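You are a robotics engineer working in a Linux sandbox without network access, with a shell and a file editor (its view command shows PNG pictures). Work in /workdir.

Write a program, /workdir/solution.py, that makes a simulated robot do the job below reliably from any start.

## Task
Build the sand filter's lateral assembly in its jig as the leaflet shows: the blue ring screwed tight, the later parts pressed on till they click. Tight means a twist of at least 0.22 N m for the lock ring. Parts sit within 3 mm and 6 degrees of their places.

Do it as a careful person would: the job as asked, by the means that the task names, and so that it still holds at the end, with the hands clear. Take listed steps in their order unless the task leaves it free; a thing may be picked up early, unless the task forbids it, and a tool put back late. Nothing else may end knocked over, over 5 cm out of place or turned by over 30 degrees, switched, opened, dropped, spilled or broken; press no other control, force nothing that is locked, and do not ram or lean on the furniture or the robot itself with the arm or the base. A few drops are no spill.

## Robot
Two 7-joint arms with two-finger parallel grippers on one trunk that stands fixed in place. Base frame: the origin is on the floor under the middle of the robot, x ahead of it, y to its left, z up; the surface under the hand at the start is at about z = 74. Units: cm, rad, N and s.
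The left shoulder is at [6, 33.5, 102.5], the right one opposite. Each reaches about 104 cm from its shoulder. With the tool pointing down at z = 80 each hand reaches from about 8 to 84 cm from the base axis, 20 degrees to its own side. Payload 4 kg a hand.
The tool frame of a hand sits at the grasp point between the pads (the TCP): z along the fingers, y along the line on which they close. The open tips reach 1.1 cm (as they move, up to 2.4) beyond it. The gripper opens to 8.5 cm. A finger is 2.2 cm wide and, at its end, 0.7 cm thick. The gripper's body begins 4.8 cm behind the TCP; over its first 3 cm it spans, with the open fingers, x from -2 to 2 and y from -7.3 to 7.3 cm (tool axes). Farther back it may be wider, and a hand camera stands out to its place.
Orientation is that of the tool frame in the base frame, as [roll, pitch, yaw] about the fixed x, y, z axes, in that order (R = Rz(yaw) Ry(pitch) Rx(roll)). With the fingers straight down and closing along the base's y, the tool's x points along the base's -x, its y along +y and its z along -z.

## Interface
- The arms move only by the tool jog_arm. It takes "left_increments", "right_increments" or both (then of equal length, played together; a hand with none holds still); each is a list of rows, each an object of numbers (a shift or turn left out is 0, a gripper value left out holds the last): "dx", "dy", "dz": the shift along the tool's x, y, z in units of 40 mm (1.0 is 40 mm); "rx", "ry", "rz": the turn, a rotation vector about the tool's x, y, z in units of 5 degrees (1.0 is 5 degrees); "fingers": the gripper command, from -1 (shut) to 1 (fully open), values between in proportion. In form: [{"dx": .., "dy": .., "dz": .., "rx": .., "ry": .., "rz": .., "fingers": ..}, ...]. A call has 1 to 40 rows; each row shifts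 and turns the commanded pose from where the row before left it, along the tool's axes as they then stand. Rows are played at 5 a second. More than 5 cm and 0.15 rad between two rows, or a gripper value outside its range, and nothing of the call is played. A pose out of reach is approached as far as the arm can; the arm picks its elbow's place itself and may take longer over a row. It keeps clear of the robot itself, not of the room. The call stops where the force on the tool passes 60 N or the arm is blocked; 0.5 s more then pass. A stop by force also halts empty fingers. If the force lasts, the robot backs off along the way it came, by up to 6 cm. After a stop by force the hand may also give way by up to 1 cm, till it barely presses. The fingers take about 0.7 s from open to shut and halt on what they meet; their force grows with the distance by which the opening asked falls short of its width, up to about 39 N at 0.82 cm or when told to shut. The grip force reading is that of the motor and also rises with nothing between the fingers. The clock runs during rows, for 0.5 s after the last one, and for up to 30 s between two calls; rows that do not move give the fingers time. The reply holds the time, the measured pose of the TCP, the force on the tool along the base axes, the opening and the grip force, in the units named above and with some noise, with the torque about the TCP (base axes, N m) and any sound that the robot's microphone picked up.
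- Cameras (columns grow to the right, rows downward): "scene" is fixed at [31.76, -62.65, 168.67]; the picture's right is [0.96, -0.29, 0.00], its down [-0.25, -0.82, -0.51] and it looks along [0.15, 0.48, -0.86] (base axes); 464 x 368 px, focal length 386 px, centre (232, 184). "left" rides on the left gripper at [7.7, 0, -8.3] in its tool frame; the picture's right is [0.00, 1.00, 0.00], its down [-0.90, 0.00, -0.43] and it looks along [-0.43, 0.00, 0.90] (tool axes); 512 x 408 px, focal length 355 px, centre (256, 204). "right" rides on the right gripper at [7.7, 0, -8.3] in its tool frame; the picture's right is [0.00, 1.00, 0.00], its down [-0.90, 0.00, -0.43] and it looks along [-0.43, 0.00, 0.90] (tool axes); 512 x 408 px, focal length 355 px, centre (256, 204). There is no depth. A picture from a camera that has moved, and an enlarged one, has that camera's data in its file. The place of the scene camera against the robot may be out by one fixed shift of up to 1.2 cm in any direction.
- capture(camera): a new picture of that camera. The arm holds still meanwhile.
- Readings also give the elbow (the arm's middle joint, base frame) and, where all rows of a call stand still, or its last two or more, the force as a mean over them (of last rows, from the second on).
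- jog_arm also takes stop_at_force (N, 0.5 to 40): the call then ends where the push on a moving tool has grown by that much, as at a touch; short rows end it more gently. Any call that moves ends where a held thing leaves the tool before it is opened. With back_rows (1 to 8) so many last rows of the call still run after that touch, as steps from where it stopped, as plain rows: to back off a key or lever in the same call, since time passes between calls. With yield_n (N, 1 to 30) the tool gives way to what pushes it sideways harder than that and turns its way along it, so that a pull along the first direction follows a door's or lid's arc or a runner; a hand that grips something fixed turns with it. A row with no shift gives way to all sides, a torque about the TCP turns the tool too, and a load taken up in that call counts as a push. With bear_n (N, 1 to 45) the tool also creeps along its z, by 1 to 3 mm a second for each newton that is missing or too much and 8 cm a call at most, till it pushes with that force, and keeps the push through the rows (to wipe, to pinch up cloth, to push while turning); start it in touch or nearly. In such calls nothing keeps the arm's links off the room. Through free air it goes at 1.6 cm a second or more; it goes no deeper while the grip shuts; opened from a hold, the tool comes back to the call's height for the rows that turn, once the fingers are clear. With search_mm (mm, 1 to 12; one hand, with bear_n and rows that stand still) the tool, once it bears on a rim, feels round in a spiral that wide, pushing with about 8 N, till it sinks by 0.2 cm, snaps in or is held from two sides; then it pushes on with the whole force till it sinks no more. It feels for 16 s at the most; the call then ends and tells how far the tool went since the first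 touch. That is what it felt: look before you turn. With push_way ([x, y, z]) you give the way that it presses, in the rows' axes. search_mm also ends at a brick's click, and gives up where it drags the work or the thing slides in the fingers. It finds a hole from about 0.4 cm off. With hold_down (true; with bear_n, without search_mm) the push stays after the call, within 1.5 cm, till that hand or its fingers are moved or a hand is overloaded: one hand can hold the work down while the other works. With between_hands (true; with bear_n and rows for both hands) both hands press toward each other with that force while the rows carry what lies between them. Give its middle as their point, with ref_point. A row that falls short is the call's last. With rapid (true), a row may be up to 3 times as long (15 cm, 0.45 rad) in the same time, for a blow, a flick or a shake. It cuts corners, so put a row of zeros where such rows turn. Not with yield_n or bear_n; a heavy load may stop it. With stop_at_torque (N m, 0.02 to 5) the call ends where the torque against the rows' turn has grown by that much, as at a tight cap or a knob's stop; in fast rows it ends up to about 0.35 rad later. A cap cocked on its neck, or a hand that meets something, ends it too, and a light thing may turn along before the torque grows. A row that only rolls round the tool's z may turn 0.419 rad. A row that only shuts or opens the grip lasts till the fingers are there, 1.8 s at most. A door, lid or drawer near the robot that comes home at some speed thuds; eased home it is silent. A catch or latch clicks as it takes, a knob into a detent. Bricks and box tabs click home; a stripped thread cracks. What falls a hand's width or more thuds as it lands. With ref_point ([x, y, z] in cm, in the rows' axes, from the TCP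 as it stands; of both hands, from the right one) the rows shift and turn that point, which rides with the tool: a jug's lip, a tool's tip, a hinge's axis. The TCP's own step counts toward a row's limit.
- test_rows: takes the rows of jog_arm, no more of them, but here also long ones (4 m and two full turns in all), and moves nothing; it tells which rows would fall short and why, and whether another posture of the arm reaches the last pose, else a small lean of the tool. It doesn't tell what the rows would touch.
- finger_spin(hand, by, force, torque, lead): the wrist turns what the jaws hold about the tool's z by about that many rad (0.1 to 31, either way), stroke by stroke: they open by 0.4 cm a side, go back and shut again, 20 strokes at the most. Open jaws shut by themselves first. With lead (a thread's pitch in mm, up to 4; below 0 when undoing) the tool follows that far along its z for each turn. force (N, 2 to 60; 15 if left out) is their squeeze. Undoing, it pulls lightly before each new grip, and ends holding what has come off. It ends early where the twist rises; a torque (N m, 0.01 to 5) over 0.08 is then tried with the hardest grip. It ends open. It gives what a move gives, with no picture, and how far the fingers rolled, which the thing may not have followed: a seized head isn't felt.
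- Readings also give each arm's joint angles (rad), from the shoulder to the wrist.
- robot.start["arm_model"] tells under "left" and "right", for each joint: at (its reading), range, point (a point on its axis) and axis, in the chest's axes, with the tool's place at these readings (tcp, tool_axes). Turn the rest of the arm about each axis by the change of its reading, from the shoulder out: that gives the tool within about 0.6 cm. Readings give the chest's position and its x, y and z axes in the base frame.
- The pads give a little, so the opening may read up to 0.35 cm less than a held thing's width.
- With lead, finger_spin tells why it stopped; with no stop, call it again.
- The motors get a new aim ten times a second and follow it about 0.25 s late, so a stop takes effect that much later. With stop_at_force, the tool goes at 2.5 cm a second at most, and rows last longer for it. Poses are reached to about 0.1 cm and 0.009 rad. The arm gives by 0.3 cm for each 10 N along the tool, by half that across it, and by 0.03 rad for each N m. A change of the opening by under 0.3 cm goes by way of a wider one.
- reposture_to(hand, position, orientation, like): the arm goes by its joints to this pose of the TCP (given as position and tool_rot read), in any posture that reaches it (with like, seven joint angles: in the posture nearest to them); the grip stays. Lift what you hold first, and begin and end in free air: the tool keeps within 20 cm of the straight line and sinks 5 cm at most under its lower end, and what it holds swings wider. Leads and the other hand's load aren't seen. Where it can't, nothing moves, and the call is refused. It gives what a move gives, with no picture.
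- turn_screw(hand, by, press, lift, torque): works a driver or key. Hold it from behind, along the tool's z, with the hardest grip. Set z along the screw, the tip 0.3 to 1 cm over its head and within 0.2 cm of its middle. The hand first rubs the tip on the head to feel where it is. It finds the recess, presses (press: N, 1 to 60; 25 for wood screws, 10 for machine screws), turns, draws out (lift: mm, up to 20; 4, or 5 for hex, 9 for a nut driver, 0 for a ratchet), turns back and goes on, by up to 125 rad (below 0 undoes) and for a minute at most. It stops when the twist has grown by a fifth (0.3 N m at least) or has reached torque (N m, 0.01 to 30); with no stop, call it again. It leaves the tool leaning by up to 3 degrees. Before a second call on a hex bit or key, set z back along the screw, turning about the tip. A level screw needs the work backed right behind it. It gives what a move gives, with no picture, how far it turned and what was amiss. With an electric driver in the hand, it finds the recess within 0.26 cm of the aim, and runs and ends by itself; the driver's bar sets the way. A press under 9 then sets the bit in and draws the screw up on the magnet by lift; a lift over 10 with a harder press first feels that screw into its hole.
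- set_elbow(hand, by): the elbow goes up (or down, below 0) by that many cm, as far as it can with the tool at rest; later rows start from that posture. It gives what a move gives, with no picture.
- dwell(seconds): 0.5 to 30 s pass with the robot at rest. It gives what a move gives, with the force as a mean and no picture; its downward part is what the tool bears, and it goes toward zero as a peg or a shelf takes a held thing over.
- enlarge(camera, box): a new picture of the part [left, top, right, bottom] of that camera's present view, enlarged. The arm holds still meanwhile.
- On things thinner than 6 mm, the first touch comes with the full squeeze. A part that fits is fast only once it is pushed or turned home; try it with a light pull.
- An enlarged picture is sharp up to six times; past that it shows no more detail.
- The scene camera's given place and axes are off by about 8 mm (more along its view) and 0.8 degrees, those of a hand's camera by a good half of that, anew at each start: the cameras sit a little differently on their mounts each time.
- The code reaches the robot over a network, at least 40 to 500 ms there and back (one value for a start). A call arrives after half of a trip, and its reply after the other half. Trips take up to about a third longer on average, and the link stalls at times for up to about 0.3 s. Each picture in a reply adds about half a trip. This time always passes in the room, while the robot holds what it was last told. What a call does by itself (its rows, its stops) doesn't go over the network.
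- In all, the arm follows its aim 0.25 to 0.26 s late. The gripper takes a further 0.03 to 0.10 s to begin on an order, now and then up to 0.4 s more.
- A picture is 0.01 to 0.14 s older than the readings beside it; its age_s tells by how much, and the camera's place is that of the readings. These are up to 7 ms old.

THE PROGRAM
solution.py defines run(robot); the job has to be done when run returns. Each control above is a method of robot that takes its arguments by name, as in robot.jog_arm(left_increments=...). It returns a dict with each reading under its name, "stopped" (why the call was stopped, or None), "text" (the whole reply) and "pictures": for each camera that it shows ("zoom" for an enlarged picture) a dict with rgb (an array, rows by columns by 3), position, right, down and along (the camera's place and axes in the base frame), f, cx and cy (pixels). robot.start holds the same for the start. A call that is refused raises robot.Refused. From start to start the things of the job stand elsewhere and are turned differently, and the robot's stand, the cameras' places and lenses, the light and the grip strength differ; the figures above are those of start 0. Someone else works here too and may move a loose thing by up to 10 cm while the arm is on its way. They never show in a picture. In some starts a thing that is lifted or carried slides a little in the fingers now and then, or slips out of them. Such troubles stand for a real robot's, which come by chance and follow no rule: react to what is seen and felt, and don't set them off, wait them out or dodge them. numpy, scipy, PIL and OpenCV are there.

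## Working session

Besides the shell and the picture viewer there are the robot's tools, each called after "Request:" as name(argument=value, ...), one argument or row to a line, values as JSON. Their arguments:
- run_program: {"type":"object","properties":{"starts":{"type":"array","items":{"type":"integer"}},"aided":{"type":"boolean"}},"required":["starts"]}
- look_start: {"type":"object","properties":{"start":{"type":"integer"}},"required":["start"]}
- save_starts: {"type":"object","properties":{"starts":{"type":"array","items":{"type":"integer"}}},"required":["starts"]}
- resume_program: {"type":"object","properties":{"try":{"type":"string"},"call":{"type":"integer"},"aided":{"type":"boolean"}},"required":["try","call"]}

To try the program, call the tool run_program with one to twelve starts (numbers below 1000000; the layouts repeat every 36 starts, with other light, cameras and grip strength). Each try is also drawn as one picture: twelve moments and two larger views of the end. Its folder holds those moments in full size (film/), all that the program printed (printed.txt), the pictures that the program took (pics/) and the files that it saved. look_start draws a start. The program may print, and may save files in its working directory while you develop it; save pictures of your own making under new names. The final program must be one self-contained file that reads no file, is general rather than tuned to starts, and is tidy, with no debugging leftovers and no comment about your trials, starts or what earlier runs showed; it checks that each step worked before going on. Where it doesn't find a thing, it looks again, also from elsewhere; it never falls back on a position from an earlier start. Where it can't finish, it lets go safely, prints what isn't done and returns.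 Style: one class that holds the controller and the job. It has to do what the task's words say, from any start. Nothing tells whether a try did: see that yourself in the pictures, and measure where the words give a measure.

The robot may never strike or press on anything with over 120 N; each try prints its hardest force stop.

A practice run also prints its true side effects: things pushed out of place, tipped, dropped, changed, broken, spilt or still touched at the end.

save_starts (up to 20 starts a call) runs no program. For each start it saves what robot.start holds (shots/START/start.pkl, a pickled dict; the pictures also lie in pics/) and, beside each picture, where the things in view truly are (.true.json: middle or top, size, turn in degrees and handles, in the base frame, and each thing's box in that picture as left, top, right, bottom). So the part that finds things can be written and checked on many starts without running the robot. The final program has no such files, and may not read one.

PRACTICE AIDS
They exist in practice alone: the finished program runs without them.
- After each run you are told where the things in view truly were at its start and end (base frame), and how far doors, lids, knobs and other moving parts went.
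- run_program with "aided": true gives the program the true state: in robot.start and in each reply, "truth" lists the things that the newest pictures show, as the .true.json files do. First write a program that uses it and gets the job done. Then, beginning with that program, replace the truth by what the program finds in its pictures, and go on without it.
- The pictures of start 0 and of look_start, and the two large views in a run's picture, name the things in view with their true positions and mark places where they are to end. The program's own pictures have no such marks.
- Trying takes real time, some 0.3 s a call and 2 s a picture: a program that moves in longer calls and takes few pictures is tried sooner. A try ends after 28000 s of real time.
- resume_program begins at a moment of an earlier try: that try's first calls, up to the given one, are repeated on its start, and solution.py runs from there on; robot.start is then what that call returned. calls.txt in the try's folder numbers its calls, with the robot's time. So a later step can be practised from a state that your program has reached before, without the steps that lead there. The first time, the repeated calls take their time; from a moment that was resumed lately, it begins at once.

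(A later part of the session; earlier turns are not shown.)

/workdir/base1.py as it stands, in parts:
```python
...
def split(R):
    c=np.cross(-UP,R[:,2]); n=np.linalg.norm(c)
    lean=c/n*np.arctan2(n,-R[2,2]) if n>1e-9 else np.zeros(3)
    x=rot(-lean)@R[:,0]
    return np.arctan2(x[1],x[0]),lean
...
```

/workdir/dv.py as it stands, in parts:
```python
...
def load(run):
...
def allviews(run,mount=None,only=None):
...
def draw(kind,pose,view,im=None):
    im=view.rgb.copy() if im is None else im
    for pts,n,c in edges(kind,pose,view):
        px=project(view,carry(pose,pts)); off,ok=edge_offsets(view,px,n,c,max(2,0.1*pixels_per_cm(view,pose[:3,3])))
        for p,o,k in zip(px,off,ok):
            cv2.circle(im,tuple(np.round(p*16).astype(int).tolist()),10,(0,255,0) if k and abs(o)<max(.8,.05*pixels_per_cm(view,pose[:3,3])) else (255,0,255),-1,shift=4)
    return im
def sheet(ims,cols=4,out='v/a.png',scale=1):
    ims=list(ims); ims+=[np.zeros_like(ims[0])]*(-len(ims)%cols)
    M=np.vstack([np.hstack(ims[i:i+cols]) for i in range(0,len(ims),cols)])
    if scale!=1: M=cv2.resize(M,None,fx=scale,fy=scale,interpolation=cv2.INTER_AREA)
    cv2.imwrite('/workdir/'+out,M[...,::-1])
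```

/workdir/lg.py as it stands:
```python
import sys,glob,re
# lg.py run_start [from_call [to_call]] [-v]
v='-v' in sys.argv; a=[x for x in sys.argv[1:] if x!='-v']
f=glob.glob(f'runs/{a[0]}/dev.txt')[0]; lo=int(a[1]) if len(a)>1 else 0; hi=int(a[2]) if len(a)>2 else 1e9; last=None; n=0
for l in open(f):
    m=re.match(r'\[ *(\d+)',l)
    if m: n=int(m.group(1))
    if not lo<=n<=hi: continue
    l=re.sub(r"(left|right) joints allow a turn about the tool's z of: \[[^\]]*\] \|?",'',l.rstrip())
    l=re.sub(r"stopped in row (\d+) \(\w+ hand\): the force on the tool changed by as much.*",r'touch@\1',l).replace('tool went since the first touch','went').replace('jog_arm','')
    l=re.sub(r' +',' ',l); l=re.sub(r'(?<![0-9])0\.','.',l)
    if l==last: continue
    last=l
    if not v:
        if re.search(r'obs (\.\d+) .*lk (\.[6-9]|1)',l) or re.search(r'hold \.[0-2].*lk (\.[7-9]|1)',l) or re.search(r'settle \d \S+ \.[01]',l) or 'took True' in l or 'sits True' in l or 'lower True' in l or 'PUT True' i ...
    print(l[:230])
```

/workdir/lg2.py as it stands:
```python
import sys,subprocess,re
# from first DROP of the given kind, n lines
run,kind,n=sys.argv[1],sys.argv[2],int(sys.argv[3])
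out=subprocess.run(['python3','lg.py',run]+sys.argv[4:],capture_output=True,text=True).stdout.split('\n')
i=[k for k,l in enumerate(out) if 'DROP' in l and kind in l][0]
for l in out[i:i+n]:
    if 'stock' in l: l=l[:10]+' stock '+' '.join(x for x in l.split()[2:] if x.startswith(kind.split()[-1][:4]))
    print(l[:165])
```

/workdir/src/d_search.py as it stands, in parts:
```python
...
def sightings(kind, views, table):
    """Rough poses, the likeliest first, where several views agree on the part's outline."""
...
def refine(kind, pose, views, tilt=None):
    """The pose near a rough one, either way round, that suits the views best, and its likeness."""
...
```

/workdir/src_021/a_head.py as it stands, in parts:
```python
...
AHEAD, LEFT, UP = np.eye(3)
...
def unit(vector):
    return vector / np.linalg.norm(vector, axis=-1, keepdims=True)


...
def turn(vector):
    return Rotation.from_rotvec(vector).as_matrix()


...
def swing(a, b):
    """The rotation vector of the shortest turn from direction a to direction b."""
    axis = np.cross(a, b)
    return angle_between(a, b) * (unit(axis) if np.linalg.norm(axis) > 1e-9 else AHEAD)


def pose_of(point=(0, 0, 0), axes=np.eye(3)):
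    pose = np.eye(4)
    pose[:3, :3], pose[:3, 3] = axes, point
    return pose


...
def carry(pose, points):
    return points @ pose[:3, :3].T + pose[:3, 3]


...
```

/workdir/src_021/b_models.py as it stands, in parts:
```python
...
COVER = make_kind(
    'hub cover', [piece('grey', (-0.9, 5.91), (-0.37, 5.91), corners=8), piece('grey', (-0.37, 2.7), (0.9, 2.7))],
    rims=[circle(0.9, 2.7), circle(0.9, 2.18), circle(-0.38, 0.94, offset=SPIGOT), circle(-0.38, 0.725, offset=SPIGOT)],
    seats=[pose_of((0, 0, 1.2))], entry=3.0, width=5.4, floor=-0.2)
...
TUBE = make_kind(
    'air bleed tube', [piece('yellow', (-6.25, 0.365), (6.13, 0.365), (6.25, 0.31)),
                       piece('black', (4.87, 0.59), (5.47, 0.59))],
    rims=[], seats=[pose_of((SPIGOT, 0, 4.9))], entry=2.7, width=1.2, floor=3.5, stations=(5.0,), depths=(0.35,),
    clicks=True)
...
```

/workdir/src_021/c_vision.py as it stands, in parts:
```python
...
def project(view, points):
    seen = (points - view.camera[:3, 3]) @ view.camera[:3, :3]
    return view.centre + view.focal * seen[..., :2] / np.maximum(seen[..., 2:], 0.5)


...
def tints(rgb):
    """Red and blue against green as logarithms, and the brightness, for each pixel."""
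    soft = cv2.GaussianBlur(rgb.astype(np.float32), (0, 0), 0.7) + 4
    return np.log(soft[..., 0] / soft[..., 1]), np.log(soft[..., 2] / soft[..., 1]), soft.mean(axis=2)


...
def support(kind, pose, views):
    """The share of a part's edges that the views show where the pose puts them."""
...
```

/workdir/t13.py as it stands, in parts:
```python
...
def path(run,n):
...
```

```bash
cd /workdir && python3 lg2.py 022_start39 ring 14; echo;python3 lg2.py 022_start39 cup 12; echo; python3 lg2.py 022_start40 cover 6; echo; python3 lg2.py 022_start42 screen 28; echo; python3 lg2.py 022_start44 cover 22; echo; python3 lg2.py 022_start46 screen 40
```

```text
[316 798] DROP lock ring (58.60,23.34,83.12) 0
[319 802] TRAVEL SHORT (55.64,17.66,83.95) (49.55,9.58,86.45) [.12, .737, -.298, 1.522, .248, .925, -.679]
[319 802] FIND_AGAIN lock ring (55.65,17.66,82.55)
[325 813]  stock 
[325 813] SURVEY
[342 851]  stock 
[342 851] PUT False
[342 851] SURVEY
[360 905]  stock 
[360 905] SURVEY
[378 959]  stock 
[378 959] SURVEY
[396 1010] stock 
[396 1010] SURVEY

[249 647] DROP diffuser cup (59.53,-28.80,100.77) 10
[250 647] ~ heard: thud
[252 652] TRAVEL SHORT (64.94,-27.73,97.74) (66.85,-27.42,81.77) [-.056, .77, -.527, 1.042, .539, 1.433, 1.428]
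[252 652] FIND_AGAIN diffuser cup (65.05,-28.08,95.04)
[264 677] inspect diffuser cup True was .65 (83.45,-26.11,76.48) (-.00,-.00,1.00) lk .84 .04 err(-.05,.09,-.02)
[264 677]  stock cup(83,-26,76.5)
[264 677] PUT False
[264 677] TAKE lateral right (42.69,-34.08,75.29) cost 1.4 tilt 8/0 -> (-8.99,3.72,-1.35)
[283 714] REVIEW
[289 729] TAKE hub cover left (64.19,38.14,74.88) cost 1.7 tilt 0/0 -> (.00,.00,1.20)
[309 778] TAKE lock ring left (64.48,53.13,74.78) cost .5 tilt 1/0 -> (.00,.00,3.80)
[316 798] DROP lock ring (58.60,23.34,83.12) 0

[284 898] DROP hub cover (44.39,-.55,86.81) 0
[287 903] TRAVEL SHORT (44.58,-.57,86.99) (44.50,-.53,86.97) [.553, .665, -.253, 1.532, .178, .962, -.724]
[287 903] FIND_AGAIN hub cover (44.56,-.59,85.26)
[293 916]  stock 
[293 916] SURVEY
[310 960]  stock 

[369 1069] DROP bleed screen (50.98,-.14,95.42) 10
[372 1073] TRAVEL SHORT (51.12,-.17,95.27) (51.08,-.18,95.28) [.67, .803, .063, .958, -.01, 1.555, .164]
[372 1073] FIND_AGAIN bleed screen (50.79,-.52,93.40)
[378 1084] stock scre(43,0,76.1)
[378 1084] PUT False
[378 1084] TAKE bleed screen right (43.10,.28,76.15) cost 33.9 tilt 8/90 -> (3.70,.00,11.70)
[397 1131] TAKE standpipe right (74.81,-33.35,83.49) cost .6 tilt 10/10 -> (.00,.00,9.20)
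[405 1155] DROP standpipe (54.32,-.73,103.95) 10
[408 1159] TRAVEL SHORT (54.25,-.76,103.97) (54.23,-.74,103.89) [.707, .539, .232, 1.171, -.148, 1.272, .169]
[408 1159] FIND_AGAIN standpipe (54.50,-.57,93.84)
[420 1185] inspect standpipe False was .47 (81.67,-8.96,74.68) (-.15,.99,.01) lk .26 .26 err(27.17,-8.56,-13.02)
[426 1196] inspect standpipe False was .47 (81.35,-6.62,74.69) (.15,-.99,.00) lk .25 .24 err(26.85,-6.22,-13.01)
[432 1206] inspect standpipe False was .38 (82.37,-13.72,74.83) (.15,-.99,-.00) lk .26 .25 err(27.87,-13.32,-12.87)
[438 1216] inspect standpipe False was .36 (82.32,-13.26,74.65) (-.15,.99,-.00) lk .25 .25 err(27.82,-12.86,-13.05)
[444 1226] inspect standpipe False was .32 (82.59,-15.32,75.00) (-.15,.99,.01) lk .26 .26 err(28.09,-14.92,-12.70)
[444 1226] stock 
[444 1226] SURVEY
[468 1296] inspect standpipe False was .35 (79.44,6.23,74.74) (-.14,.99,-.01) lk .30 .30 err(24.94,6.63,-12.96)
[474 1307] inspect standpipe False was .33 (91.89,-23.54,75.81) (-.98,-.10,-.18) lk .13 .12 err(37.39,-23.14,-11.89)
[480 1317] inspect standpipe False was .30 (82.76,-16.41,74.83) (.15,-.99,-.00) lk .29 .28 err(28.26,-16.01,-12.87)
[486 1328] inspect standpipe False was .29 (82.37,-13.75,74.82) (.15,-.99,.00) lk .27 .27 err(27.87,-13.35,-12.88)
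[493 1349] inspect standpipe False was .29 (93.72,20.00,74.86) (-.91,-.26,-.32) lk -.02 -.03 err(39.22,20.40,-12.84)
[499 1360] inspect standpipe False was .26 (79.18,7.53,74.78) (-.15,.99,-.00) lk .24 .23 err(24.68,7.93,-12.92)
[499 1360] stock 
[499 1360] PUT False
[499 1360] SURVEY
[522 1429] inspect standpipe False was .31 (86.22,15.30,74.85) (.99,.14,-.07) lk .07 .06 err(31.72,15.70,-12.85)
[528 1440] inspect standpipe False was .30 (82.80,-16.42,74.67) (.15,-.99,.00) lk .28 .27 err(28.30,-16.02,-13.03)

[292 821] DROP hub cover (57.57,23.36,83.90) 0
[295 825] TRAVEL SHORT (55.90,19.82,83.71) (49.45,9.51,86.96) [.056, .737, -.328, 1.539, .269, .911, -.178]
[295 825] FIND_AGAIN hub cover (55.83,19.83,81.89)
[307 850] inspect bleed screen False was .68 (37.35,72.57,75.28) (-.01,-.47,.88) lk .38 .37 .37
[313 868] inspect hub cover False was .24 (54.38,21.71,75.82) (-.41,-.61,-.68) lk .24 .24 .24 err(-1.02,-1.29,-1.98)
[313 868]  stock 
[313 868] SURVEY
[337 954] inspect bleed screen False was .60 (37.34,72.54,75.27) (-.02,-.47,.88) lk .38 .37 .36
[343 967] inspect bleed screen False was .48 (37.35,72.57,75.28) (-.03,-.48,.87) lk .40 .39 .39
[349 979] inspect bleed screen False was .32 (53.23,76.56,77.41) (.35,.68,.64) lk .00 .00 .00
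[355 995] inspect hub cover True was .27 (55.05,22.41,76.74) (-.21,-.52,-.83) lk .96 .96 .96 err(-.35,-.59,-1.06)
[355 995]  stock cove(55,22,76.7)
[355 995] PUT False
[355 995] TAKE hub cover left (55.05,22.41,76.74) cost 243.6 tilt 117/30 -> (.00,.00,1.20)
[356 995] ~ stops so far: 1, the hardest at 62 N | stopped in row 40 (left hand): the force on the tool passed its limit at 62 N (the readings are from after the sto
[356 1034] TRAVEL SHORT (51.74,17.49,90.63) (51.73,17.43,73.48) [1.082, 1.281, .141, 1.756, 1.346, 1.702, .414]
[356 1034] took False w 6.71
[356 1034] TAKE hub cover left (55.05,22.41,76.74) cost 249.5 tilt 118/30 -> (.00,.00,1.20)
[357 1034] ~ stops so far: 2, the hardest at 62 N | stopped in row 14 (left hand): the force on the tool passed its limit at 61 N (the readings are from after the st
[357 1042] TRAVEL SHORT (51.53,17.99,91.24) (51.43,17.72,73.37) [1.089, 1.307, .159, 1.794, 1.372, 1.726, .187]
[357 1042] took False w 6.71
[357 1042] TAKE hub cover left (55.05,22.41,76.74) cost 255.3 tilt 117/30 -> (.00,.00,1.20)

[359 897] DROP bleed screen (51.36,-11.74,84.46) 30
[362 900] TRAVEL SHORT (51.74,-8.14,84.31) (51.64,3.83,95.34) [.52, .785, .513, 1.611, -.951, 1.154, -.819]
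[362 900] FIND_AGAIN bleed screen (51.45,-7.17,82.42)
[368 913]  stock scre(57,-12,74.8)
[368 913] PUT False
[368 913] TAKE bleed screen right (57.28,-12.10,74.78) cost 29.5 tilt 21/75 -> (3.70,.00,11.70)
[378 937] hold .4 (-.26,.06,2.74) (.98,-.02,-.20) lk .80 err(-.02,.04,.14)
[385 943] ~ search the right went: [.18, .24, -.59] | heard: thud | stopped in row 2 (right hand): the held thing left the tool; the commanded pose is now the measur
[386 948] ~ search the right went: [.23, .05, -.03] | heard: thud
[386 966] lower False (.44,.21,-.66)
[387 968] FIND_AGAIN bleed screen (51.35,4.59,92.39)
[393 981]  stock 
[393 981] SURVEY
[418 1043] inspect bleed screen False was .57 (42.52,67.43,75.34) (-.43,.16,.89) lk .37 .37 .37
[424 1057] inspect bleed screen False was .51 (42.47,67.39,75.33) (-.05,-.46,.89) lk .38 .36 .36
[430 1072] inspect bleed screen False was .47 (42.50,67.37,75.28) (-.46,-.07,.89) lk .37 .36 .35
[430 1072] stock 
[430 1072] PUT False
[430 1072] SURVEY
[454 1137] inspect bleed screen False was .41 (59.35,68.39,79.75) (-.14,.13,.98) lk .42 .41 .40
[460 1152] inspect bleed screen False was .33 (42.46,67.41,75.34) (-.07,-.46,.88) lk .38 .37 .36
[460 1152] stock 
[460 1152] TAKE standpipe right (84.70,-37.90,75.79) cost 9.4 tilt 23/90 -> (9.81,39.17,4.98)
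[469 1193] DROP standpipe (60.45,-36.49,87.67) 61
[472 1197] TRAVEL SHORT (58.73,-36.20,85.96) (43.18,-35.52,84.54) [-.579, .836, -.035, 2.217, -1.997, 1.061, -1.339]
[472 1197] FIND_AGAIN standpipe (59.15,-34.30,84.81)
[486 1236] inspect diffuser cup False was .37 (52.72,6.67,77.79) (.61,-.52,-.59) lk .03 .02 .02 err(-10.78,40.17,1.29)
[493 1266] inspect diffuser cup True was .31 (63.46,-33.49,76.52) (-.66,-.72,.22) lk .91 .90 .29 err(-.04,.01,.02)
[493 1266] stock 
[493 1266] SURVEY
[517 1334] inspect standpipe True was .82 (36.41,-56.80,75.55) (-.87,.49,.00) lk .80 .56 err(.01,-.00,-.05)
[524 1349] inspect bleed screen False was .35 (42.47,67.34,75.18) (-.46,-.03,.89) lk .37 .37 .35
[524 1349] stock 
[524 1349] PUT False
[524 1349] SURVEY
[548 1412] inspect bleed screen False was .60 (42.48,67.40,75.36) (-.10,-.45,.89) lk .38 .36 .34
[554 1425] inspect bleed screen False was .44 (42.50,67.40,75.36) (-.43,.14,.89) lk .37 .37 .37
[554 1425] stock 
[554 1425] TAKE standpipe right (36.41,-56.80,75.55) cost 4.6 tilt 0/90 -> (12.81,39.17,4.98)
[566 1467] hold .35 (3.14,.05,1.46) (-1.00,-.01,-.01) lk .80 err(.05,-.03,.10)
```

```bash
cd /workdir && cat > t29.py <<'EOF'
from dv import *
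import re
tot=0
for run in sorted(glob.glob('runs/01[789]_*')+glob.glob('runs/02[0-9]_*')):
    if not os.path.exists(run+'/dev.txt'): continue
    txt=open(run+'/dev.txt').read().split('\n'); k=None; out=[]; cnt=0
    for i,l in enumerate(txt):
        m=re.match(r'\[ *(\d+) +(\d+)\] TAKE (.*) (left|right) (\S+)',l)
        if m: k=m[3].split()[-1]; p0=np.array(eval(m[5]))
        m=re.match(r'\[ *(\d+) +(\d+)\] +took True',l)
        if m: t0=int(m[2]); cnt+=1
        if 'left the tool' in l and 'search' not in l:
            t=int(re.match(r'\[ *(\d+) +(\d+)',txt[i+1])[2]); nx=[x for x in txt[i:i+4] if 'FIND_AGAIN' in x]
            p=np.array(eval(nx[0].split()[-1])) if nx else p0
            out.append(f"#{cnt} {k} dt{t-t0} d{np.hypot(*(p-p0)[:2]):.0f} z{p[2]-74:.0f}")
    big=[float(m) for m in re.findall(r'\] +hold (\S+)','\n'.join(txt)) if float(m)>.45]
    if cnt>2: print(run[5:],cnt,'|',' ; '.join(out),'| slides',big[:8])
EOF
python3 t29.py
```

```text
017_start0 15 |  | slides [0.67]
017_start1 15 | #15 cup dt5 d31 z28 | slides [0.49]
017_start5 10 |  | slides []
018_start1 18 |  | slides [0.89, 0.71]
018_start10 15 |  | slides []
018_start11 16 |  | slides []
018_start14 19 | #8 lateral dt2 d10 z8 ; #11 cover dt3 d0 z28 ; #12 cover dt117 d0 z4 | slides [0.62]
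018_start15 15 |  | slides [0.48, 1.02]
018_start17 15 |  | slides []
018_start2 16 |  | slides []
018_start4 17 |  | slides [0.64, 0.57, 0.59, 0.57, 0.63]
018_start5 15 | #12 cover dt87 d6 z6 | slides [0.79, 2.02, 0.71, 0.61, 0.72, 2.01, 0.69, 2.19]
018_start7 12 |  | slides [0.74, 1.97, 2.29, 1.59, 1.93]
018_start8 15 | #4 lateral dt27 d0 z5 ; #6 lateral dt47 d0 z5 ; #11 cover dt31 d0 z4 | slides [0.79, 1.56, 1.84]
018_start9 13 |  | slides [0.58, 0.85, 0.47, 1.68, 1.75, 2.23, 2.25, 1.89]
019_start1 18 |  | slides [0.48, 0.48]
019_start12 16 | #8 lateral dt3 d5 z14 | slides [0.92, 0.65, 0.62]
019_start13 15 |  | slides [0.63]
019_start14 15 |  | slides []
019_start16 15 |  | slides []
019_start3 16 |  | slides []
019_start4 16 |  | slides []
019_start5 16 |  | slides [0.98, 0.66, 0.64, 1.24, 0.64]
019_start6 18 |  | slides [0.71, 4.69, 4.81, 0.5, 0.58, 2.28, 2.13, 1.86]
019_start7 18 | #16 tube dt99 d25 z8 ; #17 tube dt101 d9 z10 ; #18 tube dt104 d18 z9 | slides [2.82, 5.16, 1.91, 1.29, 2.49, 1.47, 3.27, 1.43]
019_start8 17 | #4 lateral dt2 d12 z10 | slides [0.63]
019_start9 12 |  | slides [0.67, 4.75, 1.84, 0.51, 5.77]
020_start5 24 | #17 standpipe dt4 d13 z15 | slides [0.57, 0.51, 0.51, 0.92, 0.46, 0.59]
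020_start9 24 |  | slides []
021_start13 15 |  | slides []
021_start18 15 |  | slides []
021_start19 17 | #6 lateral dt6 d23 z9 ; #10 cover dt4 d13 z8 | slides [0.88]
021_start5 15 |  | slides []
021_start7 16 |  | slides []
021_start9 15 |  | slides []
022_start36 12 | #2 lateral dt6 d35 z10 | slides []
022_start37 10 |  | slides []
022_start38 11 |  | slides []
022_start39 13 |  | slides []
022_start40 12 | #8 standpipe dt2 d0 z14 | slides []
022_start42 15 |  | slides []
022_start44 11 | #3 lateral dt5 d33 z10 | slides []
022_start46 16 |  | slides []
```

```bash
cd /workdir && cat > t30.py <<'EOF'
from dv import *
run='022_start36'; d,L=load(run); cal=pickle.load(open(d+'/cal.pkl','rb'))
V=allviews(run,cal['mount'],range(349,355))
pose=pose_of((56.91,-12.84,77.48),turn(swing(UP,unit(np.array([-.95,.04,.32])))))
p,s=refine(TUBE,pose,V); print(s,support(TUBE,p,V),[support(TUBE,p,[v]) for v in V],V[0].tint)
ims=[draw(TUBE,p,v) for v in V]+[np.dstack([v.masks['yellow']*255,v.masks['black']*255,v.masks['wood']*255]) for v in V]
sheet(ims,3)
for v in V:
    px=project(v,carry(p,np.outer(np.linspace(-5,4,5),UP))).astype(int); r,b,l=tints(v.rgb)
    print([(v.rgb[y,x].tolist(),round(float(r[y,x]-v.tint[0]),2),round(float(b[y,x]-v.tint[1]),2)) for x,y in px])
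EOF
python3 t30.py
```

```text
0.30414746543778803 0.30414746543778803 [np.float64(0.29931972789115646), np.float64(0.38405797101449274), np.float64(0.2348993288590604)] [ 0.041 -0.122]
[([138, 126, 63], 0.05, -0.54), ([204, 187, 96], 0.04, -0.53), ([232, 216, 118], 0.03, -0.48), ([231, 212, 101], 0.04, -0.6), ([226, 205, 83], 0.06, -0.75)]
[([210, 191, 88], 0.05, -0.63), ([242, 223, 107], 0.04, -0.6), ([255, 245, 132], 0.0, -0.49), ([255, 242, 127], 0.01, -0.51), ([250, 226, 100], 0.06, -0.68)]
[([207, 189, 98], 0.05, -0.52), ([234, 215, 121], 0.04, -0.45), ([246, 227, 112], 0.04, -0.58), ([245, 224, 91], 0.05, -0.75), ([240, 215, 80], 0.06, -0.84)]
```

View /workdir/v/a.png

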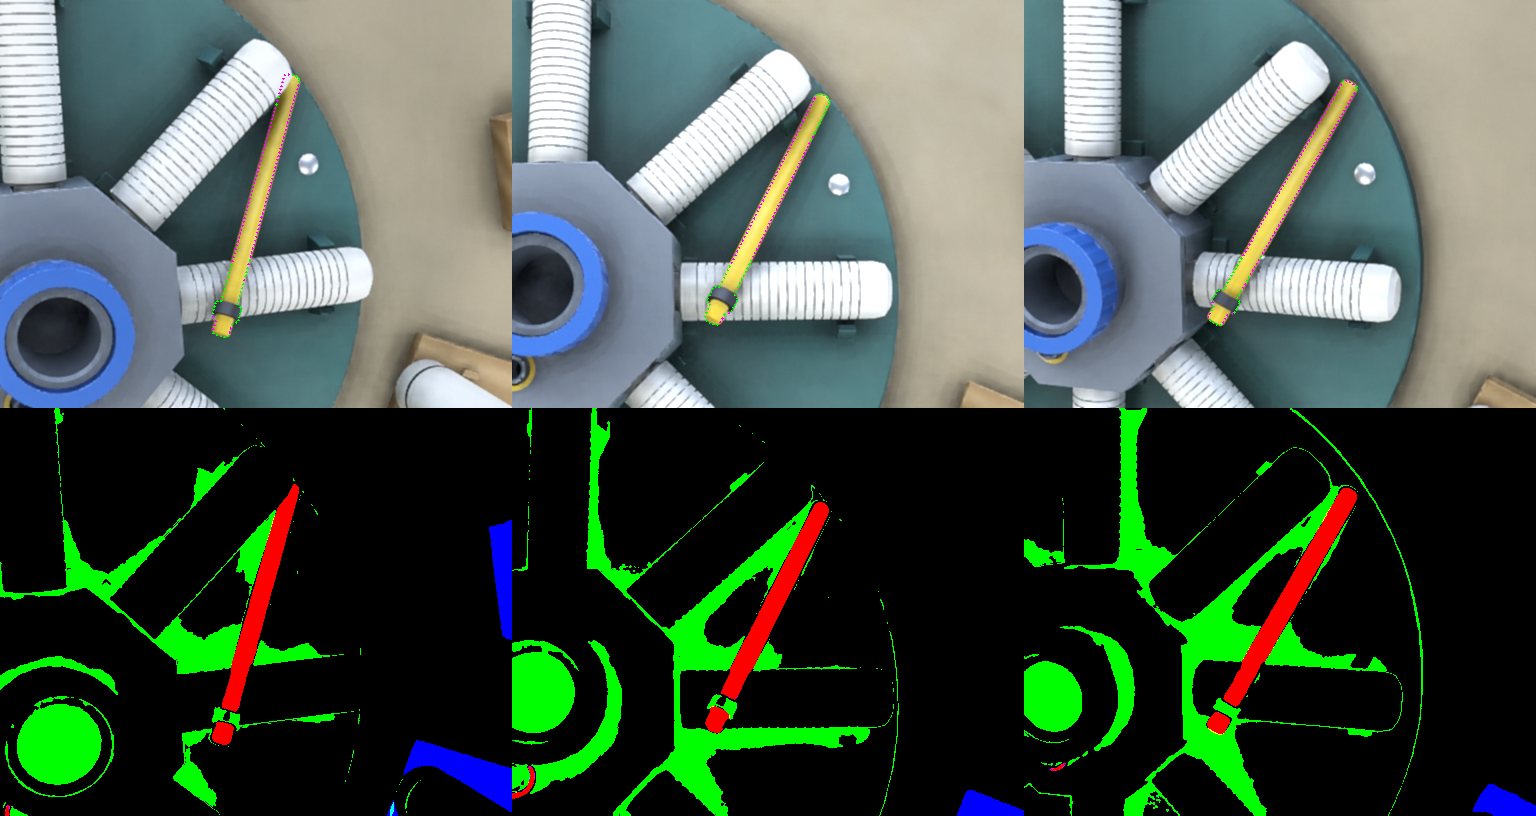

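```bash
cd /workdir && cat > t31.py <<'EOF'
from dv import *
ims=[]
for run,rg in (('022_start38',range(326,332)),('022_start40',range(288,294))):
    d,L=load(run); cal=pickle.load(open(d+'/cal.pkl','rb')); hub=cal['hub']['left']
    V=allviews(run,cal['mount'],rg)
    print([np.round(p[:3,3],1) for p in sightings(COVER,V,74)],hub[:3,3])
    p,s=refine(COVER,hub@COVER.seats[0],V); print(s,support(COVER,p,V),p[:3,3])
    ims+=[draw(COVER,p,v) for v in V[:2]]+[np.dstack([v.masks['grey']*255,v.masks['black']*255,v.masks['white']*255]) for v in V[:2]]
sheet(ims,4,scale=.75)
EOF
python3 t31.py
```

```text
[] [59.515 -5.554 78.56 ]
0.6336448598130842 0.6336448598130842 [59.437 -5.535 79.687]
[] [44.485 -0.536 78.545]
0.631768953068592 0.631768953068592 [44.464 -0.518 79.753]
```

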